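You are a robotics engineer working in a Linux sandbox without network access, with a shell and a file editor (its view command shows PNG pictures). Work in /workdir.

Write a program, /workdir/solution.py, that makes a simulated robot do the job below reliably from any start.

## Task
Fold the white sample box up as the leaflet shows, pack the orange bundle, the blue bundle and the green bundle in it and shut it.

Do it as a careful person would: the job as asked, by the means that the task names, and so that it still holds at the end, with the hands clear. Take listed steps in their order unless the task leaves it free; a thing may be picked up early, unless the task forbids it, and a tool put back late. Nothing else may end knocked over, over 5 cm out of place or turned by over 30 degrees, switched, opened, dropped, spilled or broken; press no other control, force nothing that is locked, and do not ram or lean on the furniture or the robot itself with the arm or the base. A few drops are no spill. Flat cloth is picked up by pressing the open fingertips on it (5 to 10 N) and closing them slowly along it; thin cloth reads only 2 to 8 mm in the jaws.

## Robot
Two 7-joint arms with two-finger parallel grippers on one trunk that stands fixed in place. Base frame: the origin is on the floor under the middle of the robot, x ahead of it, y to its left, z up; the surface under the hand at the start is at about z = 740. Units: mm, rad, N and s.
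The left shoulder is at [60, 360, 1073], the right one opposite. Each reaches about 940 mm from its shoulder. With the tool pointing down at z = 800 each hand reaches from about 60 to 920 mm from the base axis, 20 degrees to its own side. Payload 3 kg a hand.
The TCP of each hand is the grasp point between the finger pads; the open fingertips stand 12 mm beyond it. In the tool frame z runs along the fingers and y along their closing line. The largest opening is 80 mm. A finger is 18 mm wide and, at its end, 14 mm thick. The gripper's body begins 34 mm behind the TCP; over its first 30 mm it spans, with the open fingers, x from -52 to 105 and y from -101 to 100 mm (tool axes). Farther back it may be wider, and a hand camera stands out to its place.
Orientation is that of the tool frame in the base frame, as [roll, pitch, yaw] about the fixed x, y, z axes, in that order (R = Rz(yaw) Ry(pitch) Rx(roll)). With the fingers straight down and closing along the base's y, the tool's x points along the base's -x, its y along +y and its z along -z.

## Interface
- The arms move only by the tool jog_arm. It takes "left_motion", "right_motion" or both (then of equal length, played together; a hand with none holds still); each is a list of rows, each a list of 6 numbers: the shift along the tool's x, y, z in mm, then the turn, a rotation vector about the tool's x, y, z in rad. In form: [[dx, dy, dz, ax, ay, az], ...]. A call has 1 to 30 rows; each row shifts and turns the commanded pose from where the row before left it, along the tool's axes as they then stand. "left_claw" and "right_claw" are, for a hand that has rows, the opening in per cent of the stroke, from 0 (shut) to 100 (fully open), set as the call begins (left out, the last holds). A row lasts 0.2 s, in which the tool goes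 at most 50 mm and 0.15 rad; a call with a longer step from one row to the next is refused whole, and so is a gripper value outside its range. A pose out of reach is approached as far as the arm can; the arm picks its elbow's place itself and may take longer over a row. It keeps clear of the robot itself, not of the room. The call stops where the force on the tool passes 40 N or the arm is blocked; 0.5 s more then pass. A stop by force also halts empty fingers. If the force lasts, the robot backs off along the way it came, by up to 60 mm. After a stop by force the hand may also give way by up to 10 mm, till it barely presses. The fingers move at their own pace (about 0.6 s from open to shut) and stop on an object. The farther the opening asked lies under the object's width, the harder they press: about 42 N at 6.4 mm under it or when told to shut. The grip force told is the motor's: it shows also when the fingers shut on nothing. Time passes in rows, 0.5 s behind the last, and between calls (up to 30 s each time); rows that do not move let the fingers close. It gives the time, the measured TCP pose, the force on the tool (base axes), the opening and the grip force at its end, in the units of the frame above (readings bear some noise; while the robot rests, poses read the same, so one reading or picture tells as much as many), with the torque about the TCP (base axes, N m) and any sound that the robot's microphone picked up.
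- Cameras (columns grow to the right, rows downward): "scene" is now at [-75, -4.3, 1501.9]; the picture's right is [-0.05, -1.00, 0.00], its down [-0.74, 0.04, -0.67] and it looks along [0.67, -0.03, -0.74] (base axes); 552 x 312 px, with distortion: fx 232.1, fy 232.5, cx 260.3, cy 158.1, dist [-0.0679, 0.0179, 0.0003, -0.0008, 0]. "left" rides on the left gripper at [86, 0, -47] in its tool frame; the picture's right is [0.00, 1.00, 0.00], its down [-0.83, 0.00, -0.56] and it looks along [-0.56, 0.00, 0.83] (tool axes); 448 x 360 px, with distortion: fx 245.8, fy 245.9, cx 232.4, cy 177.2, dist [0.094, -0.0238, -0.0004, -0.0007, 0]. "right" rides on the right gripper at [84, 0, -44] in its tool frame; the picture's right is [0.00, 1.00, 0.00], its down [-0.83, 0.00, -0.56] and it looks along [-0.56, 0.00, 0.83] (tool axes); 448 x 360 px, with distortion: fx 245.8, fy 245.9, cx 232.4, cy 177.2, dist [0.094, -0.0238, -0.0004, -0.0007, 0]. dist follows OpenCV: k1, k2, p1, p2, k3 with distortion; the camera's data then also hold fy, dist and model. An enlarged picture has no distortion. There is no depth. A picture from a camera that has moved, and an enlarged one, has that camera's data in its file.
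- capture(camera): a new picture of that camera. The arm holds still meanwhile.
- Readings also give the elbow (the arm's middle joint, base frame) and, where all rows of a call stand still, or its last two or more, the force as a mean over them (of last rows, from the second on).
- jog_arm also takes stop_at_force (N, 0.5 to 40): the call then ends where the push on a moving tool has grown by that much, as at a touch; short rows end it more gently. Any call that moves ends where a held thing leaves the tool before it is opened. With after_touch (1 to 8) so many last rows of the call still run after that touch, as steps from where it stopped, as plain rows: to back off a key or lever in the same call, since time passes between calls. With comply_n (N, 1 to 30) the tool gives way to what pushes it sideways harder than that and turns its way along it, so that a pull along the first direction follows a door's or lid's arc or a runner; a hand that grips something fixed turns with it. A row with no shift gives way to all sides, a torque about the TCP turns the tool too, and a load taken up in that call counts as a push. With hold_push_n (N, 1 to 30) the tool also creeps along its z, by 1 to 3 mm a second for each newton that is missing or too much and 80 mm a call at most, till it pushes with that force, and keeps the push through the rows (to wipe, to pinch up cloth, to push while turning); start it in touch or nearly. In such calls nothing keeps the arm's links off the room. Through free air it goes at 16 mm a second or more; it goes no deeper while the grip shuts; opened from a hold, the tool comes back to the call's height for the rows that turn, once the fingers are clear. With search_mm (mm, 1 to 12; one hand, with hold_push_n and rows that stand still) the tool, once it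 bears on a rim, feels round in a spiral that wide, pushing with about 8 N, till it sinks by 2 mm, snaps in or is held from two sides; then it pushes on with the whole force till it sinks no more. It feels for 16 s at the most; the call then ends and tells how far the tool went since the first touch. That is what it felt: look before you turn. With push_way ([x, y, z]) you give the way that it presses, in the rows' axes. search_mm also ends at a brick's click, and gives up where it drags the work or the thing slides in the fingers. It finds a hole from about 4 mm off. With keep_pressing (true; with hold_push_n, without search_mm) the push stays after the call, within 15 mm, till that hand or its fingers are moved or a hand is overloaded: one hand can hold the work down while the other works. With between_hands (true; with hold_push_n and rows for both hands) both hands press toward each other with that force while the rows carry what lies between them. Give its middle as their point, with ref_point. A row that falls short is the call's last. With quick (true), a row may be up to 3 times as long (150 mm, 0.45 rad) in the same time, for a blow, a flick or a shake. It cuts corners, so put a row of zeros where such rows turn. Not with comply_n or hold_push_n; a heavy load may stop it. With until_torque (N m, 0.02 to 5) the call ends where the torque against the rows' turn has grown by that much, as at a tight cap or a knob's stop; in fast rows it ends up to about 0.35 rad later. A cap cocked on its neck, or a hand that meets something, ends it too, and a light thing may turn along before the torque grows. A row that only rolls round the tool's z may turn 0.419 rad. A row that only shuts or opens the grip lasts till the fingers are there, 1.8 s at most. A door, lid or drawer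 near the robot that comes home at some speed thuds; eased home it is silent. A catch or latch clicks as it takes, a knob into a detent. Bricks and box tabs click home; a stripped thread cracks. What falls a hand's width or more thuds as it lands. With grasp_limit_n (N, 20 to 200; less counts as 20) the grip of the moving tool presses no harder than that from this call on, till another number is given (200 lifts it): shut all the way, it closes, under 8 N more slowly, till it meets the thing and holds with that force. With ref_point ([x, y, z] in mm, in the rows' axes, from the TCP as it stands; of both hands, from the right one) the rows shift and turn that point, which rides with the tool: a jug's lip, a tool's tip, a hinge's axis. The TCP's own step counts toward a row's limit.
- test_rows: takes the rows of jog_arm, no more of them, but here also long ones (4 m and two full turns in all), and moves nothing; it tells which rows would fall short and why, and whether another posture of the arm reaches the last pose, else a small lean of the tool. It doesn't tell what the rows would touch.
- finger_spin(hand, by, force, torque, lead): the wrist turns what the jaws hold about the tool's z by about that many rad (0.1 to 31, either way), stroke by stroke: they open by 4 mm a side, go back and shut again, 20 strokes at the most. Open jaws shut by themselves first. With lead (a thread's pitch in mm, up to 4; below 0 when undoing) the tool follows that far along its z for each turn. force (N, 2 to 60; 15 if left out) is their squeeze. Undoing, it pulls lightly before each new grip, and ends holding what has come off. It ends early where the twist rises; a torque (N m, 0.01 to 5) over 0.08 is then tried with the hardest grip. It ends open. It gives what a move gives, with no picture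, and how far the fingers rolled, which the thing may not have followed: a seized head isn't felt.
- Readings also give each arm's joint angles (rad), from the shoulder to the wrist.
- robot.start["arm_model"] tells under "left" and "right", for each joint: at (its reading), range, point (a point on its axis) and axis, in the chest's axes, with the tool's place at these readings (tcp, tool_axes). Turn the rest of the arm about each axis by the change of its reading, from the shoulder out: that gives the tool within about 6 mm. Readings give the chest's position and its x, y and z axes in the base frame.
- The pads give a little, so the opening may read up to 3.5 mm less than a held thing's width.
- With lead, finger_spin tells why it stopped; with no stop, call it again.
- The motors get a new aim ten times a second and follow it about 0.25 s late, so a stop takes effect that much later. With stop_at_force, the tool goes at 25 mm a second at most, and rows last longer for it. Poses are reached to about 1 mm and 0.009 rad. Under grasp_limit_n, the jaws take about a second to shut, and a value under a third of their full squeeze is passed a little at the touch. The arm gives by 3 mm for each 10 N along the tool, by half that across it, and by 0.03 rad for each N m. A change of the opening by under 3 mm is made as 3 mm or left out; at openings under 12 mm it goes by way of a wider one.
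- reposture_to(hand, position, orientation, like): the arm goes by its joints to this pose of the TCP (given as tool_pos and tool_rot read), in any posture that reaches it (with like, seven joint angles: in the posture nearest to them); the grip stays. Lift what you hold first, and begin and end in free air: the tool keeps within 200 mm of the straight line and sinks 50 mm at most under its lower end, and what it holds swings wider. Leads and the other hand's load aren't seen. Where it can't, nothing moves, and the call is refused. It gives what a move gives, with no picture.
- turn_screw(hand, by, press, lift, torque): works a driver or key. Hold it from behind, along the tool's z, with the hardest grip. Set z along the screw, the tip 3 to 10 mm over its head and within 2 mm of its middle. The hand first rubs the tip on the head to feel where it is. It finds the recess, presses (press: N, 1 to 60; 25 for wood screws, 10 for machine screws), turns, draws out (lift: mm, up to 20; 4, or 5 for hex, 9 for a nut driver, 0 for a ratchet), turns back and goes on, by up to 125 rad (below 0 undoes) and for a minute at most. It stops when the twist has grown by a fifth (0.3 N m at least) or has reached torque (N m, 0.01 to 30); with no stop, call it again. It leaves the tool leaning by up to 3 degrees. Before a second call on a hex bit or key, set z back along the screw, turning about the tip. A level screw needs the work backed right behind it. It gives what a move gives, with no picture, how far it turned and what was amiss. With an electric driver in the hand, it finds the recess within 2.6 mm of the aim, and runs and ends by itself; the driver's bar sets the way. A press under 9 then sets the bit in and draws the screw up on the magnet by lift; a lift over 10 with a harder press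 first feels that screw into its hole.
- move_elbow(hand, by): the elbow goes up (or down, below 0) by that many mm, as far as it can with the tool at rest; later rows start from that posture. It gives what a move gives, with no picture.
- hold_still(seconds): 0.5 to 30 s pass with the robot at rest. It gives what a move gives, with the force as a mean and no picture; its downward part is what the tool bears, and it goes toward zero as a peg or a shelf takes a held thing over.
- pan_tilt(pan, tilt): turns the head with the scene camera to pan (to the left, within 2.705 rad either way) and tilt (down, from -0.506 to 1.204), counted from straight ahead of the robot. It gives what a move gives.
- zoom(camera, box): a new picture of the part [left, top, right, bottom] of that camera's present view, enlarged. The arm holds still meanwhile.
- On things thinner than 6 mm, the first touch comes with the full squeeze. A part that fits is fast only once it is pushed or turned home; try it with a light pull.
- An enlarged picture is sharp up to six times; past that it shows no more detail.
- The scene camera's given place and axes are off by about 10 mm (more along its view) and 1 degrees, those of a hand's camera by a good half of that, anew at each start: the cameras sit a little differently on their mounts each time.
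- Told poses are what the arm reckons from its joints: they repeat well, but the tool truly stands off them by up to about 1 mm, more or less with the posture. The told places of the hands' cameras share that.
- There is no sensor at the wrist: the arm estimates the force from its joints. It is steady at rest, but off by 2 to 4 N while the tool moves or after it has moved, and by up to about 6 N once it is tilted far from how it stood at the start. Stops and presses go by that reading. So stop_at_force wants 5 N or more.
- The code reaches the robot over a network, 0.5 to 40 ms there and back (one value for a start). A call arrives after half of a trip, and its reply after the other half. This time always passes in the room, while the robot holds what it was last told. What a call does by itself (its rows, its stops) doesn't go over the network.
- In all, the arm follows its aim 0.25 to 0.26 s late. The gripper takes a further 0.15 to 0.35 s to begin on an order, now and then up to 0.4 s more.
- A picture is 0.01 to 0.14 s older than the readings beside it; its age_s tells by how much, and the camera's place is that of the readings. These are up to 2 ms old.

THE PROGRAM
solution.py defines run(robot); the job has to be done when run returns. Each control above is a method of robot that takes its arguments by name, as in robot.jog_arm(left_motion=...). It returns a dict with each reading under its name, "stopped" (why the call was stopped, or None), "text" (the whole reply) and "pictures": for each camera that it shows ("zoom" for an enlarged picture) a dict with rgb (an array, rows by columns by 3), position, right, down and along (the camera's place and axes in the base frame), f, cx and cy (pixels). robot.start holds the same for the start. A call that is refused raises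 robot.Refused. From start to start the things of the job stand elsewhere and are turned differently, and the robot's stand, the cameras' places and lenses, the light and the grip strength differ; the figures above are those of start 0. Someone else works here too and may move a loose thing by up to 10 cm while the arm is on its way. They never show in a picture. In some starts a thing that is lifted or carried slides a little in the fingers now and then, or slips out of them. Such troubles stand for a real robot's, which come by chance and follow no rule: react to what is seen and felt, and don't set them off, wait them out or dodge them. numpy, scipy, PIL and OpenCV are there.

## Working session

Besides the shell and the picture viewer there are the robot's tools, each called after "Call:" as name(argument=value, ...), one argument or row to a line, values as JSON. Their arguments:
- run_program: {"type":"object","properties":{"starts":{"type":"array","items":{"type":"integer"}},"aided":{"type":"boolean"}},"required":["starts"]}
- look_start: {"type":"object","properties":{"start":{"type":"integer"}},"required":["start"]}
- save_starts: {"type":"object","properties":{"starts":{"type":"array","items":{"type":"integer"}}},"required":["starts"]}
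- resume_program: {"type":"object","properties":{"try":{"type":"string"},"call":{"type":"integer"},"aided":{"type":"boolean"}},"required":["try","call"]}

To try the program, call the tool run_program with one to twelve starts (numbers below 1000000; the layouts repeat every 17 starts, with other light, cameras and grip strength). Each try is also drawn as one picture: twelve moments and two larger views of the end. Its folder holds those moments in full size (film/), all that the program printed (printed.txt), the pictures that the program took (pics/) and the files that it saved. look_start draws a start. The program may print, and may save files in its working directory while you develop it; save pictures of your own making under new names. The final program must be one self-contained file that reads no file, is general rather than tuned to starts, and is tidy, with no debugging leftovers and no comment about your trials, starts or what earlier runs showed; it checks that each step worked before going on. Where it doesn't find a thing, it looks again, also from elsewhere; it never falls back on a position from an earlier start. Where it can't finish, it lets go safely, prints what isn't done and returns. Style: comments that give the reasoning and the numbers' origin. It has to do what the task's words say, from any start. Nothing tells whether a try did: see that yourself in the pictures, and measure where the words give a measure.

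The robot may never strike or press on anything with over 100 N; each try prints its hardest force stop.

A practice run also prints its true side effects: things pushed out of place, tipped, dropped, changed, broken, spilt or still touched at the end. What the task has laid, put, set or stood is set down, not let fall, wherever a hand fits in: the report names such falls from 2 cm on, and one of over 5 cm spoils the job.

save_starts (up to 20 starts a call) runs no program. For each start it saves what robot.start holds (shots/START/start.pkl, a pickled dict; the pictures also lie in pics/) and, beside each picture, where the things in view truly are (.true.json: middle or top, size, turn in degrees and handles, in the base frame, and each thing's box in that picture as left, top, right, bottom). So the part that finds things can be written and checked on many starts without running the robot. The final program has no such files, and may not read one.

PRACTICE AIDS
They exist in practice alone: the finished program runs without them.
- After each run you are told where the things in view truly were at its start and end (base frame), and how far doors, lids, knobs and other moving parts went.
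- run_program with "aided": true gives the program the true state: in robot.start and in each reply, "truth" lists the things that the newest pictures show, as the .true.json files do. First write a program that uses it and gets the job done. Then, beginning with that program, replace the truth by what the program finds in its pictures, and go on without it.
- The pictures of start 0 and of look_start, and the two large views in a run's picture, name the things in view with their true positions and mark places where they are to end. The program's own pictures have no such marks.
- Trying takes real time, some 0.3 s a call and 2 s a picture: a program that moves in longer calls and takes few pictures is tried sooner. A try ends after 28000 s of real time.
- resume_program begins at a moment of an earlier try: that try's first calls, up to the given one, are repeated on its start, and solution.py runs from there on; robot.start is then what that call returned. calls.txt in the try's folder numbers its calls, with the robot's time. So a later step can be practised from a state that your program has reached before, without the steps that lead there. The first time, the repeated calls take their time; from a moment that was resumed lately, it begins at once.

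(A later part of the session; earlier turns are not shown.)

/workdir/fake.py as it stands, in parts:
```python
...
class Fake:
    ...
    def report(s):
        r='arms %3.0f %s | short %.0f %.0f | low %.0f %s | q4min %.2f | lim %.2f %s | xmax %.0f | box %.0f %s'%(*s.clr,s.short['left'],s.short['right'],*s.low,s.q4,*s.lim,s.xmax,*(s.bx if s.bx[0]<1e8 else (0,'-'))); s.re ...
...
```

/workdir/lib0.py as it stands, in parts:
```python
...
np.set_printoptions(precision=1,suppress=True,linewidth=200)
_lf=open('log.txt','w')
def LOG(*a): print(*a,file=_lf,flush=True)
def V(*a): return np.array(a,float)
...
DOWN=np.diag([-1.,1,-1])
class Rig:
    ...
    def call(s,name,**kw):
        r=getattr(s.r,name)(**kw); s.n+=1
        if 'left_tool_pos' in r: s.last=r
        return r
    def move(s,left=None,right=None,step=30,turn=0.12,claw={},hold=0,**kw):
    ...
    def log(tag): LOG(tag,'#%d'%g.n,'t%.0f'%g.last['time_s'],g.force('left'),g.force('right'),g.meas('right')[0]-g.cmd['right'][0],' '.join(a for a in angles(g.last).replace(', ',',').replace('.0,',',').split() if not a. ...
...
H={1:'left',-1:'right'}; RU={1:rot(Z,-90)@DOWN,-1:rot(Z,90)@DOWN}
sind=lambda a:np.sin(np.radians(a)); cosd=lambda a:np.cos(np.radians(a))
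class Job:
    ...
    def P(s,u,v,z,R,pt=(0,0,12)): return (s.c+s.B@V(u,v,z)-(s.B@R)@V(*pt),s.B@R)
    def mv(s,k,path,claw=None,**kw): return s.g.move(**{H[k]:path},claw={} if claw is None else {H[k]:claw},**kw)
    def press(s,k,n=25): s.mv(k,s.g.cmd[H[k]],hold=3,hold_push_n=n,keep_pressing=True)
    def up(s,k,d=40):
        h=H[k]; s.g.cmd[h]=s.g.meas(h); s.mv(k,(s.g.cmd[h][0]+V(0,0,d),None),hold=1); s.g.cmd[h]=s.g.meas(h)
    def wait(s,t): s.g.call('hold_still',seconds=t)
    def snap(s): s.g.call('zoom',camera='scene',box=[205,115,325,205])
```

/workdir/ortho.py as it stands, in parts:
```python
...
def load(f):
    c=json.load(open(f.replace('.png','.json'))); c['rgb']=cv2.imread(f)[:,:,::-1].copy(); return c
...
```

```bash
cd /workdir && cat fake.py && cat boxmodel.py && cat exp.py && ls runs && cat ortho.py mont.py last.sh
```

```text
"""offline kinematic stand-in: reach, joint limits, arm-arm clearance"""
import numpy as np, pickle
from scipy.spatial.transform import Rotation as Rot
AM=pickle.load(open('/workdir/shots/0/start.pkl','rb'))['arm_model']
def rv(a,t):
    K=np.array([[0,-a[2],a[1]],[a[2],0,-a[0]],[-a[1],a[0],0]]); return np.eye(3)+np.sin(t)*K+(1-np.cos(t))*K@K
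def fk(h,q):
    m=AM[h]; R=np.eye(3); p=np.array([0,0,1073.]); P=[];A=[]
    for i in range(7):
        a=np.array(m['axis'][i]); a/=np.linalg.norm(a); pt=np.array(m['point'][i]); P.append(R@pt+p); A.append(R@a)
        Ri=rv(a,q[i]-m['at'][i]); p=p+R@(pt-Ri@pt); R=R@Ri
    return R@np.array(m['tcp'])+p,R@Rot.from_matrix(np.array(m['tool_axes']).T).as_matrix(),np.array(P),np.array(A)
def jac(p,P,A): return np.vstack([np.cross(A,p-P).T/300,A.T])
def ik(h,q,p,R,n=12):
    lim=np.array(AM[h]['range']); q=q.copy()
    for _ in range(n):
        p0,R0,P,A=fk(h,q); e=np.r_[(p-p0)/300,Rot.from_matrix(R@R0.T).as_rotvec()]
        if np.abs(e).max()<3e-4: break
        J=jac(p0,P,A); W=np.ones(7)
        for k in range(2):
            Jw=J*W; dq=W*(Jw.T@np.linalg.solve(Jw@Jw.T+1e-3*np.eye(6),e))
            bad=((q+dq<lim[:,0])|(q+dq>lim[:,1]))
            if not bad.any(): break
            W[bad]=0
        q=np.clip(q+np.clip(dq,-.3,.3),lim[:,0],lim[:,1])
    p0,R0,_,_=fk(h,q); return q,np.linalg.norm(p-p0)+300*Rot.from_matrix(R@R0.T).magnitude()
def spheres(h,q,op=80):
    p,R,P,A=fk(h,q); w=P[5]; b=A[5]*(-1 if h=='left' else 1); f=-A[4] if (P[3]-w)@A[4]<0 else A[4]
    C=[];N=[]
    def cap(name,a,c,r,r2=None):
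        n=max(1,int(np.linalg.norm(c-a)/(r*.6)))
        for t in np.linspace(0,1,n+1): C.append(np.r_[a+(c-a)*t,r+((r2 or r)-r)*t]); N.append(name)
    T=lambda *v:p+R@np.array(v,float)
    cap('bulge',w,w+82*b,50,44); cap('bulge',w+85*b,w+70*b+150*f,38); cap('fore',w+190*f+15*b,w+380*f,58)
    cap('l6',w,T(0,0,-207),48); cap('l6',T(0,0,-140),T(0,0,-248),46)
    cap('nub',T(0,-80,-125),T(0,80,-125),28)
    for z in(-52,-72,-92): cap('body',T(0,-83,z),T(0,83,z),21)
    cap('black',T(-40,-6,-57),T(-40,-6,-74),14); cap('black',T(-40,6,-57),T(-40,6,-74),14)
    cap('cam',T(94,0,-60),T(94,0,-62),19); cap('bar',T(30,0,-95),T(85,0,-68),7)
    for s in(-1,1): cap('finger',T(0,s*(op/2+6.5),4),T(0,s*(op/2+6.5),-4),8); cap('finger',T(0,s*(op/2+9),-10),T(0,s*(op/2+16),-28),9)
    return np.array(C),N
class Fake:
    class Refused(Exception): pass
    def __init__(s,start,box=None):
        s.q={h:np.array(start[h+'_joint angles'],float) for h in('left','right')}; s.op={'left':80,'right':80}; s.t=0
        s.cmd={h:fk(h,s.q[h])[:2] for h in s.q}; s.box=box; s.reset(); s.start=s.reply(); s.obst=None
    def reset(s): s.clr=(1e9,''); s.short={'left':0,'right':0}; s.low=(1e9,''); s.q4=9; s.lim=(9,''); s.xmax=0; s.bx=(1e9,'')
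    def report(s):
        r='arms %3.0f %s | short %.0f %.0f | low %.0f %s | q4min %.2f | lim %.2f %s | xmax %.0f | box %.0f %s'%(*s.clr,s.short['left'],s.short['right'],*s.low,s.q4,*s.lim,s.xmax,*(s.bx if s.bx[0]<1e8 else (0,'-'))); s.reset(); return r
    def reply(s):
        r={'stopped':None,'text':'','time_s':s.t,'pictures':{}}
        for h in s.q:
            p,R,P,A=fk(h,s.q[h]); r.update({h+'_tool_pos':p,h+'_tool_rot':Rot.from_matrix(R).as_euler('xyz'),h+'_wrist_force':np.zeros(3),h+'_opening':s.op[h],h+'_joint angles':s.q[h],h+'_elbow':P[3],h+'_finger_force':0})
        if s.box is not None: r['truth']=[{'name':'white sample box','centre':[s.box[0],s.box[1],741.5],'yaw':s.box[2]-90,'tilt':0}]
        return r
    def check(s):
        (a,na),(b,nb)=[spheres(h,s.q[h],s.op[h]) for h in('left','right')]
        d=np.linalg.norm(a[:,None,:3]-b[None,:,:3],axis=2)-a[:,None,3]-b[None,:,3]; i,j=np.unravel_index(d.argmin(),d.shape)
        s.clr=min(s.clr,(d[i,j],na[i]+'/'+nb[j]))
        for c,n,h in((a,na,'left'),(b,nb,'right')):
            z=c[:,2]-c[:,3]-740+1e3*(np.array(n)=='finger'); s.low=min(s.low,(z.min(),h[0]+n[z.argmin()])); s.q4=min(s.q4,s.q[h][3])
            lim=np.array(AM[h]['range']); m=np.minimum(s.q[h]-lim[:,0],lim[:,1]-s.q[h]); s.lim=min(s.lim,(m.min(),h[0]+str(m.argmin()+1))); s.xmax=max(s.xmax,(c[:,0]+c[:,3]).max())
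            if s.obst is not None:
                pts,names=s.obst; d=np.linalg.norm(c[:,None,:3]-pts[None],axis=2)-c[:,3:]+1e3*(np.array(n)=='finger')[:,None]; i,j=np.unravel_index(d.argmin(),d.shape); s.bx=min(s.bx,(d[i,j],h[0]+n[i]+'/'+names[j]))
    def jog_arm(s,left_motion=None,right_motion=None,left_claw=None,right_claw=None,**kw):
        M={h:m for h,m in(('left',left_motion),('right',right_motion)) if m}
        for h,c in(('left',left_claw),('right',right_claw)):
            if c is not None: s.op[h]=c*.8
        n=len(next(iter(M.values())))
        for i in range(n):
            for h in M:
                p,R=s.cmd[h]; r=np.array(M[h][i]); s.cmd[h]=(p+R@r[:3],R@Rot.from_rotvec(r[3:]).as_matrix())
                s.q[h],e=ik(h,s.q[h],*s.cmd[h]); s.short[h]=max(s.short[h],e)
            s.check()
        s.t+=.2*n+.5; return s.reply()
    def move_elbow(s,hand,by):
        z=fk(hand,s.q[hand])[2][3][2]+by; sg=1 if hand=='left' else -1
        for _ in range(200):
            p,R,P,A=fk(hand,s.q[hand])
            if (P[3][2]-z)*np.sign(by)>=0: break
            n=np.linalg.svd(jac(p,P,A))[2][-1]; n*=np.sign(n[2])*(-np.sign(by))
            s.q[hand],_=ik(hand,s.q[hand]+.02*n,*s.cmd[hand])
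        s.t+=2; return s.reply()
    def hold_still(s,seconds): s.t+=seconds; return s.reply()
    def zoom(s,**k): return s.reply()
    def capture(s,**k): return s.reply()
# panel: parent, hinge point (flat u,v), hinge axis (u,v) such that + folds up, outline (flat u,v)
def _sym(p): return p+[(u,-v) for u,v in p[::-1]]
PANELS={'floor':(None,None,None,_sym([(-61.4,126.3),(61.4,126.3)])),
 'FW':('floor',(-61.4,0),(0,1),_sym([(-114.3,127.5),(-61.4,127.5)])),
 'WT':('FW',(-114.3,0),(0,1),_sym([(-121.3,123),(-114.3,123)])),
 'IW':('WT',(-121.3,0),(0,1),_sym([(-171.5,120.5),(-121.3,123)])),
 'BW':('floor',(61.4,0),(0,-1),_sym([(61.4,126.3),(114.5,126.3)])),
 'LID':('BW',(114.5,0),(0,-1),_sym([(114.5,122.3),(227.5,122.3)])),
 'TK':('LID',(227.5,0),(0,-1),_sym([(227.5,117),(273,105.5)]))}
for _s,_n in((1,'L'),(-1,'R')):
    _m=lambda p:[(u,_s*v) for u,v in p]
    PANELS[_n+'S']=('floor',(0,_s*126.3),(_s,0),_m([(-58.5,126.3),(58.5,126.3),(58.5,179.5),(-58.5,179.5)]))
    PANELS[_n+'W']=('LID',(0,_s*122.3),(_s,0),_m([(121,122.3),(221,122.3),(208,157),(185,162),(160,160),(140,150),(126,138)]))
    for _e,_k in((-1,'F'),(1,'B')):
        PANELS[_n+_k]=(_n+'S',(_e*58.5,0),(0,-_e),_m([(_e*58.5,129),(_e*118,129),(_e*118,167),(_e*98,177),(_e*58.5,177)]))
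def panel_frames(A):
    F={}
    for n,(par,pt,ax,_) in PANELS.items():
        if par is None: F[n]=(np.eye(3),V(0,0,1.5)); continue
        R,t=F[par]; r=rot(V(*ax,0),A.get(n,0)); p=V(*pt,0); F[n]=(R@r,t+R@(p-r@p))
    return F
def cloud(A,c,B,step=8):
    import cv2
    F=panel_frames(A); P=[];N=[]
    for n,(_,_,_,o) in PANELS.items():
        o=np.array(o,np.float32); pts=[a+(b-a)*t for a,b in zip(o,np.roll(o,1,0)) for t in np.linspace(0,1,int(np.linalg.norm(b-a)/step)+2)]
        pts+=[(u,v) for u in np.arange(o[:,0].min(),o[:,0].max(),20) for v in np.arange(o[:,1].min(),o[:,1].max(),20) if cv2.pointPolygonTest(o,(float(u),float(v)),False)>0]
        p=np.c_[np.array(pts),np.zeros(len(pts))]; P.append((p@F[n][0].T+F[n][1])@B.T+c); N+=[n]*len(p)
    return np.vstack(P),N
import pickle
def run(robot):
    g=Rig(robot); D=[]
    def rec(tag):
        r=g.last; D.append({k:v for k,v in r.items() if k not in('pictures','truth')})
        LOG(tag,*[np.round(r[k],2).tolist() for k in('left_joint angles','right_joint angles','left_elbow','right_elbow')],g.meas('left')[0],g.meas('right')[0],g.force('left'))
    g.move(left=(V(570,100,860),RU[1]),right=(V(570,-200,860),RU[-1]),step=50,turn=.15); rec('a')
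    r=robot.test_rows(left_motion=[[-20.,0,0,0,0,0]]*14); LOG(r['text'][:600])
    for k in range(9):
        r=g.move(left=(V(570,40-k*12,860),RU[1]),step=6,stop_at_force=8); LOG(k,g.meas('left')[0],g.force('left'),g.force('right'),r['stopped'],r['text'][:60].split('time_s')[0])
        if r['stopped']: break
    rec('near'); g.call('zoom',camera='scene',box=[180,90,360,220])
    g.move(left=(V(570,100,860),RU[1])); rec('b')
    r=g.call('move_elbow',hand='left',by=-80); rec('elbowL'); LOG(r['text'][:200])
    r=g.call('move_elbow',hand='right',by=-80); rec('elbowR')
    g.call('capture',camera='scene')
    for k in range(2):
        g.move(left=(V(500,160,900),RU[1]),right=(V(650,-200,860),DOWN)); rec('c')
        g.move(left=(V(570,100,860),RU[1]),right=(V(570,-200,860),RU[-1])); rec('d')
    pickle.dump(D,open('d.pkl','wb'))
002_start0
003_start0
004_start0
005_start0
006_start0
007_start0
008_start0
009_start0
010_start0
011_start0
012_start0
import numpy as np, cv2, json
def load(f):
    c=json.load(open(f.replace('.png','.json'))); c['rgb']=cv2.imread(f)[:,:,::-1].copy(); return c
def project(c,P):
    d=np.asarray(P,float)-np.array(c['position']); z=d@np.array(c['along']); x=d@np.array(c['right'])/z; y=d@np.array(c['down'])/z
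    k=c.get('dist')
    if k is not None:
        r2=x*x+y*y; g=1+k[0]*r2+k[1]*r2*r2+k[4]*r2**3
        x,y=x*g+2*k[2]*x*y+k[3]*(r2+2*x*x),y*g+k[2]*(r2+2*y*y)+2*k[3]*x*y
    return np.stack([c['f']*x+c['cx'],c.get('fy',c['f'])*y+c['cy']],-1)
def ortho(cs,x0,x1,y0,y1,z,s):
    xs=np.arange(x1,x0,-1/s); ys=np.arange(y1,y0,-1/s)
    P=np.stack(np.broadcast_arrays(xs[:,None],ys[None,:],z),-1)
    out=np.zeros(P.shape,np.uint8)
    for c in cs:
        uv=project(c,P).astype(np.float32); h,w=c['rgb'].shape[:2]
        m=(uv[...,0]>=0)&(uv[...,0]<=w-1)&(uv[...,1]>=0)&(uv[...,1]<=h-1)
        im=cv2.remap(c['rgb'],uv[...,0],uv[...,1],cv2.INTER_CUBIC); out[m]=im[m]
    return out
import sys
from PIL import Image
def mont(files,out,cols=2,scale=1.0):
    ims=[Image.open(f).convert('RGB') if isinstance(f,str) else f for f in files]
    ims=[i.resize((int(i.width*scale),int(i.height*scale)),Image.LANCZOS) for i in ims]
    w=max(i.width for i in ims);h=max(i.height for i in ims)
    rows=(len(ims)+cols-1)//cols
    M=Image.new('RGB',(w*cols,h*rows))
    for k,i in enumerate(ims): M.paste(i,((k%cols)*w,(k//cols)*h))
    M.save(out)
if __name__=='__main__':
    mont(sys.argv[4:],sys.argv[1],int(sys.argv[2]),float(sys.argv[3]))
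ls -d /workdir/runs/* | tail -1
```

View /workdir/start0/pics/000_scene.png

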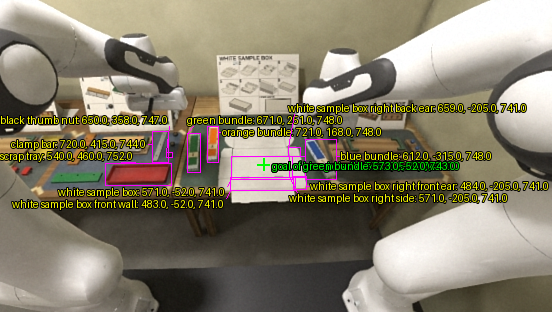

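```bash
cd /workdir && ls v runs/011_start0 runs/010_start0 && cat runs/011_start0/solution.py | sed -n '75,200p'; echo ------; cat runs/010_start0/solution.py | sed -n '75,200p'; cat runs/010_start0/log.txt
```

```text
runs/010_start0:
calls.txt
film
film.png
log.txt
pics
printed.txt
solution.py

runs/011_start0:
calls.txt
film
film.png
log.txt
pics
printed.txt
solution.py

v:
a.png
    def press(s,k,n=25): s.mv(k,s.g.cmd[H[k]],hold=3,hold_push_n=n,keep_pressing=True)
    def up(s,k,d=40):
        h=H[k]; s.g.cmd[h]=s.g.meas(h); s.mv(k,(s.g.cmd[h][0]+V(0,0,d),None),hold=1); s.g.cmd[h]=s.g.meas(h)
    def wait(s,t): s.g.call('hold_still',seconds=t)
    def snap(s): s.g.call('zoom',camera='scene',box=[205,115,325,205])
def ears(j,s):
    g=j.g; P=j.P
    S=80
    def ear_pose(e,E,r=36,z=20,dz=0):
        n=V(0,-s,0); d=e*cosd(E)*X+sind(E)*n; m=e*sind(E)*X-cosd(E)*n
        p=V(e*58.5,s*(126.3+z/np.tan(np.radians(S))),z+dz)+r*d+(1.5+9*abs(m[1])+13.5*abs(m[0]))*m
        lean=np.clip((118-s*p[1])*0.4,3,18)
        return P(*p,rot(X,-s*lean)@RU[s])
    g.move(**{H[-s]:P(0,-s*25,90,RU[-s]),H[s]:ear_pose(-1,-20,dz=60)},claw={H[-s]:0,H[s]:0},step=50,turn=0.15)
    j.mv(-s,P(0,-s*25,6,RU[-s])); j.press(-s,15); j.log('press')
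    for e in (-1,1):
        j.mv(s,[ear_pose(e,-20,dz=60),ear_pose(e,-20)]); 
        j.mv(s,[ear_pose(e,E) for E in range(0,91,15)]); j.log('90')
        j.mv(s,[ear_pose(e,E) for E in range(105,166,15)]); j.log('165')
        j.wait(5)
        j.mv(s,[ear_pose(e,E) for E in (150,125,100,80)]+[ear_pose(e,80,dz=60)]); j.log('off')
    j.up(-s,90)
def run(robot):
    j=Job(robot)
    ears(j,1); ears(j,-1)
    j.g.move(left=j.P(0,250,150,RU[1]),right=j.P(0,-250,150,RU[-1]),step=50); j.snap(); j.log('end')
------
        g.move(**{H[-s]:P(0,-s*80,5,RU[-s]),H[s]:P(0,s*186,8,R,pt)})
        mv(-s,g.cmd[H[-s]],hold=3,hold_push_n=25,keep_pressing=True); log('press')
        mv(s,[P(0,s*186,0,R,pt),P(0,s*(180-push),0,R,pt)],step=4)
        mv(s,[P(0,s*(126.3+(53.7-push)*np.cos(np.radians(a))),51*np.sin(np.radians(a)),R,pt) for a in (2,5,9,14,20,27,34,41,48,56)]); log('56')
        def at(b,r=40): 
            b=np.radians(b); return P(0,s*(126.3+r*np.cos(b)+1.5*np.sin(b)),1.5+r*np.sin(b)-1.5*np.cos(b),R,pt)
        arc=[at(b) for b in (90,105,120,134)]
        mv(s,arc,step=10); log('over')
        back=arc[::-1]+[P(0,s*165,45,R,pt)]
        if s==-1:
            for t in (0.5,10,20,30):
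                g.call('hold_still',seconds=t)
                mv(s,back,step=12); log('held %g'%t)
                if t<30: mv(s,arc,step=12)
        else:
            g.call('hold_still',seconds=5)
            for k in range(3):
                mv(s,back,step=12); log('flex')
                if k<2: mv(s,arc,step=12)
        h=H[-s]; g.cmd[h]=g.meas(h)
        g.move(**{h:(g.cmd[h][0]+V(0,0,80),None),H[s]:P(0,s*186,100,R,pt)}); g.show()
    side(-1); side(1)
    g.call('zoom',camera='scene',box=[200,105,340,215])
press #3 t5 [-10.    5.8  24.1] [-1.8  0.6 -0.2] [-0.7  0.4  0. ] box=([572,-52,741.0],-90,0)
56 #5 t9 [-7.8  5.6 23.3] [-1.6 -7.1  3.2] [-0.5 -2.1  1.9] RS=55.4 box=([572,-52,741.0],-90,0)
over #6 t11 [-8.4  5.8 24.2] [-0.9 -2.5  2.4] [-0.5 -0.1  0.6] RS=133.3 box=([572,-52,741.0],-90,0)
held 0.5 #8 t15 [-7.9  5.8 23.7] [-0.1  1.2 -0.4] [-0.8  0.5  0.2] RS=70.6 box=([572,-52,741.0],-90,0)
held 10 #11 t29 [-9.   6.4 25.5] [-0.3  1.8 -0.8] [-0.9  0.3 -0.2] RS=79.4 box=([572,-52,741.0],-90,0)
held 20 #14 t54 [-5.9  4.1 24.2] [-1.   2.2  0.6] [-0.3  0.4 -0.2] RB=-0.1 RF=-0.1 RS=79.6 box=([573,-53,741.0],-90,0)
held 30 #17 t88 [-5.2  3.8 24.4] [-2.1  1.9 -1. ] [-0.4  0.3  0.6] RB=-0.1 RF=-0.1 RS=79.7 box=([573,-53,741.0],-90,0)
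 #18 t=89.5 | l [571.7  28.7 824.1] err [ -1.6   1.7 -11.1] F [-1.7  1.1 -0.4] o 80.0 | r [ 570.3 -251.2  851.5] err [-0.7  0.3 -0.5] F [0.  0.3 0.7] o 0.0
STOP stopped in row 3 (left hand): the force on the tool passed its limit at 98 N (the readings are from after the 
press #21 t95 [-1.6 -0.4  0.8] [-9.1 -3.1 24.4] [ 0.1 -0.1 -3.4] RB=-0.1 RF=-0.1 RS=79.6 box=([573,-53,741.0],-90,0)
56 #23 t99 [-1.4  7.2  5. ] [-8.  -2.7 23.5] [ 0.4  0.  -3.4] LS=54.1 RB=-0.1 RF=-0.1 RS=79.6 box=([573,-53,741.0],-90,0)
over #24 t101 [-1.7  4.1  2.5] [-8.3 -2.9 24.2] [ 0.5  0.  -3.4] LS=133.4 RB=-0.1 RF=-0.1 RS=79.6 box=([573,-53,741.0],-90,0)
flex #26 t109 [-3.5 -0.3  1.6] [-7.4 -3.7 25.8] [ 0.7  0.1 -3.4] LS=77.1 RB=-0.1 RF=-0.1 RS=79.6 box=([573,-53,741.0],-90,0)
flex #28 t113 [-0.3 -0.3  2.1] [-6.6 -3.  24.7] [ 0.8  0.2 -3.4] LS=77.5 RB=-0.1 RF=-0.1 RS=79.6 box=([573,-53,741.0],-90,0)
flex #30 t117 [-1.7 -1.3  2. ] [-7.  -3.4 25.9] [ 0.9  0.3 -3.4] LS=77.8 RB=-0.1 RF=-0.1 RS=79.6 box=([574,-52,741.0],-90,0)
 #31 t=118.1 | l [571.9 147.8 851.3] err [ 0.9  0.3 -0.7] F [-3.7 -0.4  0.7] o 0.0 | r [ 571.1 -132.5  824.5] err [ -0.7  -0.4 -10.8] F [-1.2 -0.9 -3.2] o 80.0
```

```bash
cd /workdir && ls runs/*/pics | head -80; sed -n '60,76p' runs/010_start0/solution.py; python3 -c "
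import json;d=json.load(open('shots/0/pics/000_scene.true.json')) if __import__('os').path.exists('shots/0/pics/000_scene.true.json') else None
print(json.dumps(d)[:4000])"; ls shots/0 shots/0/pics
```

```text
runs/002_start0/pics:
000_left.json
000_left.png
000_right.json
000_right.png
000_scene.json
000_scene.png
001_zoom.json
001_zoom.png
002_zoom.json
002_zoom.png
003_zoom.json
003_zoom.png
004_zoom.json
004_zoom.png
005_zoom.json
005_zoom.png
006_zoom.json
006_zoom.png

runs/003_start0/pics:
000_left.json
000_left.png
000_right.json
000_right.png
000_scene.json
000_scene.png
003_zoom.json
003_zoom.png
004_zoom.json
004_zoom.png
005_zoom.json
005_zoom.png
006_zoom.json
006_zoom.png
009_zoom.json
009_zoom.png
010_zoom.json
010_zoom.png
011_zoom.json
011_zoom.png
012_zoom.json
012_zoom.png

runs/004_start0/pics:
000_left.json
000_left.png
000_right.json
000_right.png
000_scene.json
000_scene.png
002_right.json
002_right.png
003_zoom.json
003_zoom.png
006_right.json
006_right.png
007_zoom.json
007_zoom.png
008_zoom.json
008_zoom.png
010_zoom.json
010_zoom.png
013_zoom.json
013_zoom.png

runs/005_start0/pics:
000_left.json
000_left.png
000_right.json
000_right.png
000_scene.json
000_scene.png
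016_zoom.json
016_zoom.png
020_left.json
020_left.png

runs/006_start0/pics:
000_left.json
    return ' '.join('%s=%s'%kv for kv in sorted(out.items()))
def boxframe(r):
    t=[t for t in r['truth'] if t['name']=='white sample box'][0]
    return V(t['centre'][0],t['centre'][1],740),rot(Z,t['yaw']+90)
def mklog(g):
    def log(tag): LOG(tag,'#%d'%g.n,'t%.0f'%g.last['time_s'],g.force('left'),g.force('right'),g.meas('right')[0]-g.cmd['right'][0],' '.join(a for a in angles(g.last).replace(', ',',').replace('.0,',',').split() if not a.endswith(('=0.0','=-0.0'))))
    return log
def run(robot):
    g=Rig(robot); c,B=boxframe(robot.start); log=mklog(g)
    def P(u,v,z,R,pt=(0,0,12)): return (c+B@V(u,v,z)-(B@R)@V(*pt),B@R)
    H={1:'left',-1:'right'}; RU={1:rot(Z,-90)@DOWN,-1:rot(Z,90)@DOWN}
    def mv(s,path,**k): return g.move(**{H[s]:path},**k)
    def side(s):
        R,pt,push=DOWN,(0,-s*13.5,12),4
        g.move(**{H[-s]:P(0,-s*80,80,RU[-s]),H[s]:P(0,s*186,80,R,pt)},claw={H[-s]:100,H[s]:0},step=50,turn=0.15)
        g.move(**{H[-s]:P(0,-s*80,5,RU[-s]),H[s]:P(0,s*186,8,R,pt)})
        mv(-s,g.cmd[H[-s]],hold=3,hold_push_n=25,keep_pressing=True); log('press')
{"time_s": 0.0, "things": [{"name": "white sample box", "centre": [571.0, -52.0, 741.0], "size": [253.0, 123.0, 3.0], "yaw": -90.0, "tilt": 0, "foot_top_z": [740.0, 743.0], "box": [231, 156, 292, 179]}, {"name": "orange bundle", "centre": [721.0, 168.0, 748.0], "size": [222.0, 44.0, 16.0], "yaw": 3.0, "tilt": 0, "foot_top_z": [740.0, 756.0], "box": [207, 126, 218, 162]}, {"name": "white sample box inside", "top": [573.0, -52.0, 743.0], "size": [226.0, 86.0], "yaw": -90.0}, {"name": "blue bundle", "centre": [612.0, -315.0, 748.0], "size": [222.0, 44.0, 16.0], "yaw": 14.0, "tilt": 0, "foot_top_z": [740.0, 756.0], "box":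 [305, 139, 336, 179]}, {"name": "green bundle", "centre": [671.0, 251.0, 748.0], "size": [222.0, 44.0, 16.0], "yaw": 5.0, "tilt": 0, "foot_top_z": [740.0, 756.0], "box": [187, 133, 200, 172]}, {"name": "black thumb nut", "centre": [650.0, 358.0, 747.0], "size": [26.0, 26.0, 15.0], "yaw": -90.0, "tilt": 0, "foot_top_z": [740.0, 755.0], "box": [166, 152, 172, 157]}, {"name": "white sample box right front ear", "centre": [484.0, -205.0, 741.0], "handles": [[461.0, -201.0, 741.0]], "moves": "turns", "axis": [0.0, 1.0, 0.0], "pivot": [513.0, -206.0, 741.0], "now": -0.0, "shut_open": [90.0, 0.0], "box": [293, 176, 306, 189]}, {"name": "black thumb nut", "centre": [720.0, 358.0, 747.0], "size": [26.0, 26.0, 15.0], "yaw": -90.0, "tilt": 0, "foot_top_z": [740.0, 755.0]}, {"name": "white sample box right side", "centre": [571.0, -205.0, 741.0], "moves": "turns", "axis": [-1.0, 0.0, 0.0], "pivot": [571.0, -178.0, 741.0], "now": 0.0, "shut_open": [90.0, 0.0], "box": [289, 156, 305, 177]}, {"name": "clamp bar", "centre": [720.0, 415.0, 744.0], "size": [200.0, 22.0, 8.0], "yaw": 0.0, "tilt": 0, "foot_top_z": [740.0, 748.0], "box": [152, 131, 168, 162]}, {"name": "scrap tray", "centre": [540.0, 460.0, 752.0], "size": [245.0, 90.0, 25.0], "yaw": -90.0, "tilt": 0, "foot_top_z": [740.0, 765.0], "box": [105, 163, 171, 185]}, {"name": "black thumb nut", "centre": [790.0, 358.0, 747.0], "size": [26.0, 26.0, 15.0], "yaw": -90.0, "tilt": 0, "foot_top_z": [740.0, 755.0]}, {"name": "wire staple", "centre": [600.0, -405.0, 757.0], "size": [51.0, 3.0, 21.0], "yaw": -90.0, "tilt": 0, "foot_top_z": [746.0, 767.0]}, {"name": "white sample box right back ear", "centre": [659.0, -205.0, 741.0], "handles": [[682.0, -200.0, 741.0]], "moves": "turns", "axis": [0.0, -1.0, 0.0], "pivot": [630.0, -206.0, 741.0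], "now": 0.0, "shut_open": [90.0, 0.0], "box": [288, 147, 300, 156]}, {"name": "white sample box front wall", "centre": [483.0, -52.0, 741.0], "moves": "turns", "axis": [0.0, 1.0, 0.0], "pivot": [510.0, -52.0, 741.0], "now": -0.0, "shut_open": [90.0, 0.0], "box": [230, 177, 295, 190]}, {"name": "wire staple", "centre": [645.0, -405.0, 757.0], "size": [51.0, 3.0, 21.0], "yaw": -90.0, "tilt": 0, "foot_top_z": [746.0, 767.0]}]}
shots/0:
pics
start.pkl

shots/0/pics:
000_left.json
000_left.png
000_left.true.json
000_right.json
000_right.png
000_right.true.json
000_scene.json
000_scene.png
000_scene.true.json
```

```bash
cd /workdir && python3 mont.py v/a.png 3 0.9 runs/002_start0/pics/00[1-6]_zoom.png && python3 -c "
from PIL import Image; print(Image.open('v/a.png').size)"
```

```text
(1488, 566)
```

View /workdir/v/a.png

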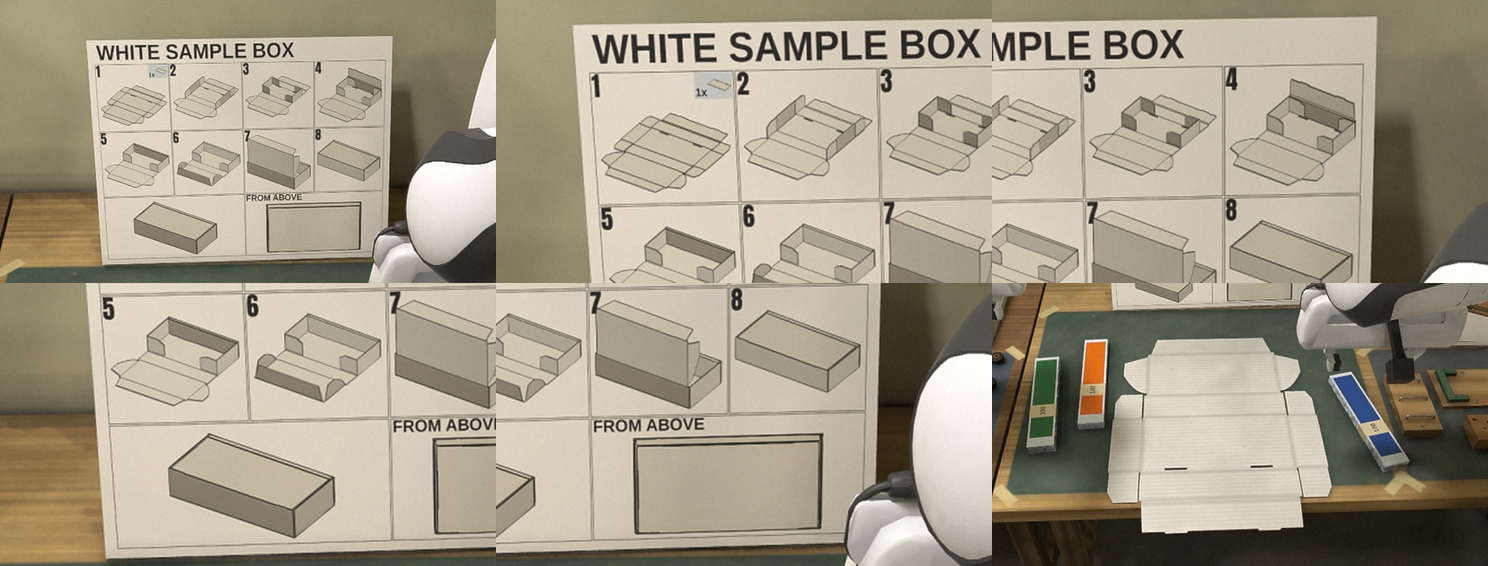

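```bash
cd /workdir && cat > st.py <<'EOF'
def elbows(j):
    g=j.g
    g.move(left=(V(570,170,900),RU[1]),right=(V(570,-220,900),RU[-1]),step=50,turn=.15)
    for h in('left','right'): g.call('move_elbow',hand=h,by=-80)
def side(j,s,top=141,hold=8):
    g=j.g; P=j.P
    R,pt,push=DOWN,(0,-s*13.5,12),4
    g.move(**{H[-s]:P(0,-s*70,90,RU[-s]),H[s]:P(0,s*186,90,R,pt)},claw={H[-s]:100,H[s]:0},step=50,turn=0.15)
    g.move(**{H[-s]:P(0,-s*70,5,RU[-s]),H[s]:P(0,s*186,8,R,pt)})
    j.press(-s); j.log('press')
    j.mv(s,[P(0,s*186,0,R,pt),P(0,s*(180-push),0,R,pt)],step=4)
    j.mv(s,[P(0,s*(126.3+(53.7-push)*cosd(a)),51*sind(a),R,pt) for a in (2,5,9,14,20,27,34,41,48,56)]); j.log('56')
    def at(b,r=40): return P(0,s*(126.3+r*cosd(b)+1.5*sind(b)),1.5+r*sind(b)-1.5*cosd(b),R,pt)
    arc=[at(b) for b in (90,105,120,131,top)]
    j.mv(s,arc,step=10); j.log('over')
    j.wait(hold)
    j.mv(s,arc[::-1]+[P(0,s*165,45,R,pt),P(0,s*165,90,R,pt)],step=12); j.log('off')
    j.up(-s,85)
def ears(j,s,top=150,hold=5):
    g=j.g; P=j.P
    S=84
    def ear_pose(e,E,r=36,z=20,dz=0):
        n=V(0,-s,0); d=e*cosd(E)*X+sind(E)*n; m=e*sind(E)*X-cosd(E)*n
        p=V(e*58.5,s*(126.3+z/np.tan(np.radians(S))),z+dz)+r*d+(1.5+9*abs(m[1])+13.5*abs(m[0]))*m
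        return P(*p,RU[s])
    g.move(**{H[-s]:P(0,-s*75,90,RU[-s]),H[s]:ear_pose(-1,-25,dz=60)},claw={H[-s]:0,H[s]:0},step=50,turn=0.15)
    j.mv(-s,P(0,-s*75,6,RU[-s])); j.press(-s,20); j.log('press')
    for e in (-1,1):
        j.mv(s,[ear_pose(e,-25,dz=60),ear_pose(e,-25)]); 
        j.mv(s,[ear_pose(e,E) for E in range(0,91,15)]); j.log('90')
        j.mv(s,[ear_pose(e,E) for E in np.linspace(105,top,4)]); j.log('top')
        j.wait(hold)
        j.mv(s,[ear_pose(e,E) for E in (135,115,95,70)]+[ear_pose(e,70,dz=60)]); j.log('off')
    j.up(-s,90)
EOF
cat > exp.py <<'EOF'
def run(robot):
    j=Job(robot); elbows(j)
    side(j,-1); side(j,1)
    ears(j,1); ears(j,-1)
    j.g.move(left=j.P(0,250,150,RU[1]),right=j.P(0,-250,150,RU[-1]),step=50); j.snap(); j.log('end')
EOF
cat > chk.py <<'EOF'
import sys,pickle
exec(open('lib0.py').read().replace("'log.txt'","'/tmp/log.txt'"))
exec(open('boxmodel.py').read())
from fake import *
exec(open('st.py').read()); exec(open('exp.py').read())
def mk(box=(571,-52,0)):
    f=Fake(pickle.load(open('shots/0/start.pkl','rb')),box); j=Job(f)
    j.log=lambda t:print('%-8s'%t,f.report()); return f,j
EOF
python3 -c "
exec(open('chk.py').read())
f,j=mk(); elbows(j); side(j,-1); side(j,1); ears(j,1); ears(j,-1)"
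```

```text
press    arms 112 black/body | short 0 0 | low 48 lbody | q4min 1.84 | lim 0.55 r4 | xmax 685 | box 0 -
56       arms  81 black/body | short 0 0 | low 43 rbody | q4min 1.84 | lim 0.64 l2 | xmax 679 | box 0 -
over     arms  22 black/body | short 0 0 | low 48 lbody | q4min 1.84 | lim 0.64 l2 | xmax 679 | box 0 -
off      arms  22 black/body | short 0 0 | low 48 lbody | q4min 1.84 | lim 0.64 l2 | xmax 679 | box 0 -
press    arms  89 nub/nub | short 0 0 | low 48 rbody | q4min 1.86 | lim 0.68 l2 | xmax 679 | box 0 -
56       arms  81 body/black | short 0 0 | low 43 lbody | q4min 2.03 | lim 0.71 r2 | xmax 679 | box 0 -
over     arms  22 body/black | short 0 0 | low 48 rbody | q4min 1.96 | lim 0.71 r2 | xmax 679 | box 0 -
off      arms  22 body/black | short 0 0 | low 48 rbody | q4min 1.96 | lim 0.71 r2 | xmax 679 | box 0 -
press    arms  91 body/black | short 0 0 | low 49 rbody | q4min 2.04 | lim 0.72 l4 | xmax 679 | box 0 -
90       arms  79 black/black | short 0 0 | low 49 rbody | q4min 2.04 | lim 0.72 l4 | xmax 679 | box 0 -
top      arms  64 black/black | short 0 0 | low 49 rbody | q4min 2.02 | lim 0.72 r2 | xmax 679 | box 0 -
off      arms  64 black/black | short 0 0 | low 49 rbody | q4min 2.03 | lim 0.72 r2 | xmax 679 | box 0 -
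90       arms  79 black/black | short 0 0 | low 49 rbody | q4min 1.59 | lim 0.57 l2 | xmax 777 | box 0 -
top      arms  64 black/black | short 0 0 | low 49 rbody | q4min 1.66 | lim 0.59 l2 | xmax 744 | box 0 -
off      arms  64 black/black | short 0 0 | low 49 rbody | q4min 1.60 | lim 0.57 l2 | xmax 766 | box 0 -
press    arms  93 black/black | short 0 0 | low 49 lbody | q4min 1.63 | lim 0.58 r4 | xmax 766 | box 0 -
90       arms  79 black/black | short 0 0 | low 49 lbody | q4min 1.85 | lim 0.58 r4 | xmax 679 | box 0 -
top      arms  64 black/black | short 0 0 | low 49 lbody | q4min 1.85 | lim 0.65 l2 | xmax 679 | box 0 -
off      arms  64 black/black | short 0 0 | low 49 lbody | q4min 1.85 | lim 0.64 r4 | xmax 679 | box 0 -
90       arms  79 black/black | short 0 0 | low 49 lbody | q4min 1.76 | lim 0.64 r2 | xmax 777 | box 0 -
top      arms  64 black/black | short 0 0 | low 49 lbody | q4min 1.85 | lim 0.65 l2 | xmax 744 | box 0 -
off      arms  64 black/black | short 0 0 | low 49 lbody | q4min 1.78 | lim 0.64 r2 | xmax 766 | box 0 -
```

```bash
cd /workdir && sed -i 's/P(0,-s\*70,/P(0,-s*80,/g' st.py && cat lib0.py st.py exp.py > solution.py
```

```text
(no output)
```

Call:
run_program(
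  starts=[0],
  aided=true,
)

```text
start 0: the program ran to its end; ended at 120 s after 51 calls; force stops 2, the hardest at 70 N; side effects: none; picture: runs/013_start0/film.png
truly, at the start (base frame, mm): white sample box middle [571.0, -52.0, 741.0], turned -90.0 degrees; orange bundle middle [721.0, 168.0, 748.0], turned 3.0 degrees; white sample box inside top [573.0, -52.0, 743.0], turned -90.0 degrees; blue bundle middle [612.0, -315.0, 748.0], turned 14.0 degrees; green bundle middle [671.0, 251.0, 748.0], turned 5.0 degrees; black thumb nut middle [650.0, 358.0, 747.0], turned -90.0 degrees; white sample box right front ear middle [484.0, -205.0, 741.0], turned to -0.0 degrees (shut 90.0, open 0.0); black thumb nut middle [720.0, 358.0, 747.0], turned -90.0 degrees; white sample box right side middle [571.0, -205.0, 741.0], turned to 0.0 degrees (shut 90.0, open 0.0); clamp bar middle [720.0, 415.0, 744.0], turned 0.0 degrees; scrap tray middle [540.0, 460.0, 752.0], turned -90.0 degrees; black thumb nut middle [790.0, 358.0, 747.0], turned -90.0 degrees; wire staple middle [600.0, -405.0, 757.0], turned -90.0 degrees; white sample box right back ear middle [659.0, -205.0, 741.0], turned to 0.0 degrees (shut 90.0, open 0.0); white sample box front wall middle [483.0, -52.0, 741.0], turned to -0.0 degrees (shut 90.0, open 0.0); wire staple middle [645.0, -405.0, 757.0], turned -90.0 degrees
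truly, at the end (base frame, mm): white sample box middle [609.0, -108.0, 742.0], turned -90.0 degrees; orange bundle middle [721.0, 168.0, 748.0], turned 3.0 degrees; white sample box inside top [611.0, -108.0, 743.0], turned -90.0 degrees; blue bundle middle [612.0, -315.0, 748.0], turned 14.0 degrees; green bundle middle [671.0, 251.0, 748.0], turned 5.0 degrees; white sample box right side middle [610.0, -239.0, 768.0], turned to 80.9 degrees (shut 90.0, open 0.0); white sample box right front ear middle [522.0, -240.0, 768.0], turned to -0.9 degrees (shut 90.0, open 0.0); wire staple middle [600.0, -405.0, 757.0], turned -90.0 degrees; wire staple middle [645.0, -405.0, 757.0], turned -90.0 degrees; white sample box right back ear middle [697.0, -239.0, 768.0], turned to -0.9 degrees (shut 90.0, open 0.0); wire staple middle [690.0, -405.0, 757.0], turned -90.0 degrees; white sample box left side middle [608.0, 22.0, 768.0], turned to 80.9 degrees (shut 90.0, open 0.0); white sample box left front ear middle [521.0, 21.0, 768.0], turned to 1.4 degrees (shut 90.0, open 0.0); black thumb nut middle [650.0, 358.0, 747.0], turned -90.0 degrees; white sample box left back ear middle [696.0, 23.0, 768.0], turned to -0.9 degrees (shut 90.0, open 0.0); white sample box front wall middle [521.0, -109.0, 742.0], turned to 0.0 degrees (shut 90.0, open 0.0)
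truly, parts that move: white sample box right front ear turns from 90 (shut) to 0 (open) degrees: -0 at the start, -7.1 to -0 on the way, -0.9 at the end; white sample box right side turns from 90 (shut) to 0 (open) degrees: 0 at the start, 0 to 138.1 on the way, 80.9 at the end; white sample box right back ear turns from 90 (shut) to 0 (open) degrees: 0 at the start, -7 to 0 on the way, -0.9 at the end; white sample box front wall turns from 90 (shut) to 0 (open) degrees: -0 at the start, -0 to -0 on the way, 0 at the end; white sample box left side turns from 90 (shut) to 0 (open) degrees: 0 at the start, 0 to 138 on the way, 80.9 at the end; white sample box left back ear turns from 90 (shut) to 0 (open) degrees: 0 at the start, -6.9 to 0 on the way, -0.9 at the end; white sample box left front ear turns from 90 (shut) to 0 (open) degrees: -0 at the start, -7 to 1.6 on the way, 1.4 at the end; white sample box right lid wing turns from 90 (shut) to 0 (open) degrees: 0 at the start, 0 to 0 on the way, 0 at the end
```

```bash
cd /workdir && cat $(sh last.sh)/log.txt; cat $(sh last.sh)/calls.txt | cut -c1-150 | sed -n '20,45p'
```

```text
press #6 t12 [-7.9  6.3 24.1] [-0.7  0.9  0.7] [-0.1  0.2  0.3] box=([571,-52,741.0],-90,0)
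56 #8 t16 [-6.9  6.  23.8] [-2.7 -7.4  5.1] [-0.1 -2.8  1.5] RS=55.2 box=([572,-52,741.0],-90,0)
over #9 t19 [-6.7  5.4 23.5] [-2.  -4.7  6.3] [ 0.  -1.4  2. ] RB=-3.5 RF=-3.5 RS=136.8 box=([572,-52,741.0],-90,0)
off #11 t30 [-5.   3.1 24.9] [-0.7  0.6 -1.4] [-0.3 -0.3  0. ] RB=-0.9 RF=-0.9 RS=81.4 box=([572,-52,741.0],-90,0)
press #15 t37 [-2.3  0.2  1.3] [-5.7 -6.4 25.9] [ 0.5  0.1 -1.7] RB=-0.9 RF=-0.9 RS=81.4 box=([572,-52,741.0],-90,0)
56 #17 t41 [-3.4  9.8  6.1] [-4.8 -6.2 25.6] [ 0.6  0.1 -1.7] LS=54.1 RB=-0.9 RF=-0.9 RS=81.4 box=([572,-52,741.0],-90,0)
over #18 t44 [-0.5  6.8  6.3] [-4.8 -6.  25.5] [ 0.6  0.1 -1.7] LB=-3.8 LF=-3.8 LS=137.0 RB=-0.9 RF=-0.9 RS=81.4 box=([572,-52,741.0],-90,0)
off #20 t55 [-4.2  1.4  1.7] [-4.2 -5.5 24.8] [ 0.8  0.3 -1.7] LB=-0.9 LF=-0.9 LS=81.4 RB=-0.9 RF=-0.9 RS=81.4 box=([572,-52,741.0],-90,0)
STOP stopped in row 2 (right hand): the force on the tool passed its limit at 40 N (the readings are from after the
press #24 t61 [-2.4  0.3  1.8] [-1.   0.  -0.7] [0. 0. 0.] LB=-0.9 LF=-0.9 LS=81.3 RB=-0.9 RF=-0.9 RS=81.4 box=([572,-52,742.0],-90,0)
90 #26 t64 [-3.3  1.2  0.8] [-1.2  0.1 -0.2] [0.1 0.  0.1] LB=-0.9 LF=1.6 LS=92.0 RB=-0.9 RF=-0.9 RS=81.0 box=([589,-90,742.0],-86,0)
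top #27 t66 [-1.9 -0.3  0.5] [-1.   0.  -0.2] [ 0.1 -0.1  0. ] LB=-0.9 LF=1.5 LS=84.0 RB=-0.9 RF=-0.9 RS=80.9 box=([612,-100,742.0],-92,0)
off #29 t73 [-1.3  0.5  1.3] [-1.   0.1 -0.4] [0.2 0.  0. ] LB=-0.9 LF=1.5 LS=81.4 RB=-0.9 RF=-0.9 RS=80.9 box=([610,-105,742.0],-90,0)
90 #31 t77 [-1.6  0.1  1.1] [-0.9 -0.2  0.7] [ 0.1 -0.1  0. ] LB=-0.9 LF=1.5 LS=81.4 RB=-0.9 RF=-0.9 RS=80.9 box=([610,-105,742.0],-90,0)
top #32 t79 [-1.3 -0.5  0.6] [-1.   0.2  0.1] [0.1 0.  0.1] LB=-0.9 LF=1.4 LS=81.4 RB=-0.9 RF=-0.9 RS=80.9 box=([609,-108,742.0],-90,0)
off #34 t86 [-2.1  1.7  0.3] [-1.1 -0.2  0.3] [0.1 0.1 0.4] LB=-0.9 LF=1.4 LS=81.4 RB=-0.9 RF=-0.9 RS=80.9 box=([609,-108,742.0],-90,0)
STOP stopped in row 3 (left hand): the force on the tool passed its limit at 70 N (the readings are from after the 
press #38 t92 [-5.9  2.4 20.5] [-0.4  0.2 -0.1] [0.8 0.3 0.5] LB=-0.9 LF=1.4 LS=82.5 RB=-0.9 RF=-0.9 RS=80.9 box=([609,-108,742.0],-90,0)
90 #40 t95 [-6.1  2.2 20.5] [-1.4  0.1 -0.3] [ 0.5  0.2 -0.2] LB=-0.9 LF=1.4 LS=82.4 RB=-0.9 RF=-0.9 RS=80.9 box=([609,-108,742.0],-90,0)
top #41 t96 [-6.2  2.8 20.7] [-0.4  1.  -0.2] [0.3 0.1 0.7] LB=-0.9 LF=1.4 LS=82.2 RB=-0.9 RF=-0.9 RS=80.9 box=([609,-108,742.0],-90,0)
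off #43 t104 [-5.3  2.8 21. ] [ 0.1 -0.3 -0.8] [ 1.  -0.1  0.2] LB=-0.9 LF=1.4 LS=82.1 RB=-0.9 RF=-0.9 RS=80.9 box=([609,-108,742.0],-90,0)
90 #45 t109 [-5.7  1.5 19.4] [-1.5  0.5  0.3] [ 0.4 -1.5 -0.4] LB=-0.9 LF=1.4 LS=82.1 RB=-0.9 RF=-0.9 RS=80.9 box=([609,-108,742.0],-90,0)
top #46 t110 [-5.8  2.  19.4] [-0.6 -0.2  0.4] [ 0.1 -1.  -0.5] LB=-0.9 LF=1.4 LS=81.9 RB=-0.9 RF=-0.9 RS=80.9 box=([609,-108,742.0],-90,0)
off #48 t117 [-5.1  1.4 20. ] [-1.4  1.1  0.1] [ 0.3 -1.1  0.2] LB=-0.9 LF=1.4 LS=81.9 RB=-0.9 RF=-0.9 RS=80.9 box=([609,-108,742.0],-90,0)
end #51 t120 [-1.4 -0.2  1.8] [-1.2  2.5 -0.5] [ 0.7 -0.7 -0.5] LB=-0.9 LF=1.4 LS=80.9 RB=-0.9 RF=-0.9 RS=80.9 box=([609,-108,742.0],-90,0)
20 55.3 s jog_arm
21 56.6 s jog_arm
22 59.3 s jog_arm
23 60.5 s jog_arm
24 61.4 s jog_arm
25 62.5 s jog_arm
26 64.5 s jog_arm
27 65.8 s jog_arm
28 71.3 s hold_still
29 73.1 s jog_arm
30 75.4 s jog_arm
31 77.4 s jog_arm
32 78.7 s jog_arm
33 84.2 s hold_still
34 86.0 s jog_arm
35 87.3 s jog_arm
36 89.2 s jog_arm
37 90.2 s jog_arm
38 91.6 s jog_arm
39 92.9 s jog_arm
40 94.8 s jog_arm
41 96.1 s jog_arm
42 101.7 s hold_still
43 103.6 s jog_arm
44 106.7 s jog_arm
45 108.6 s jog_arm
```

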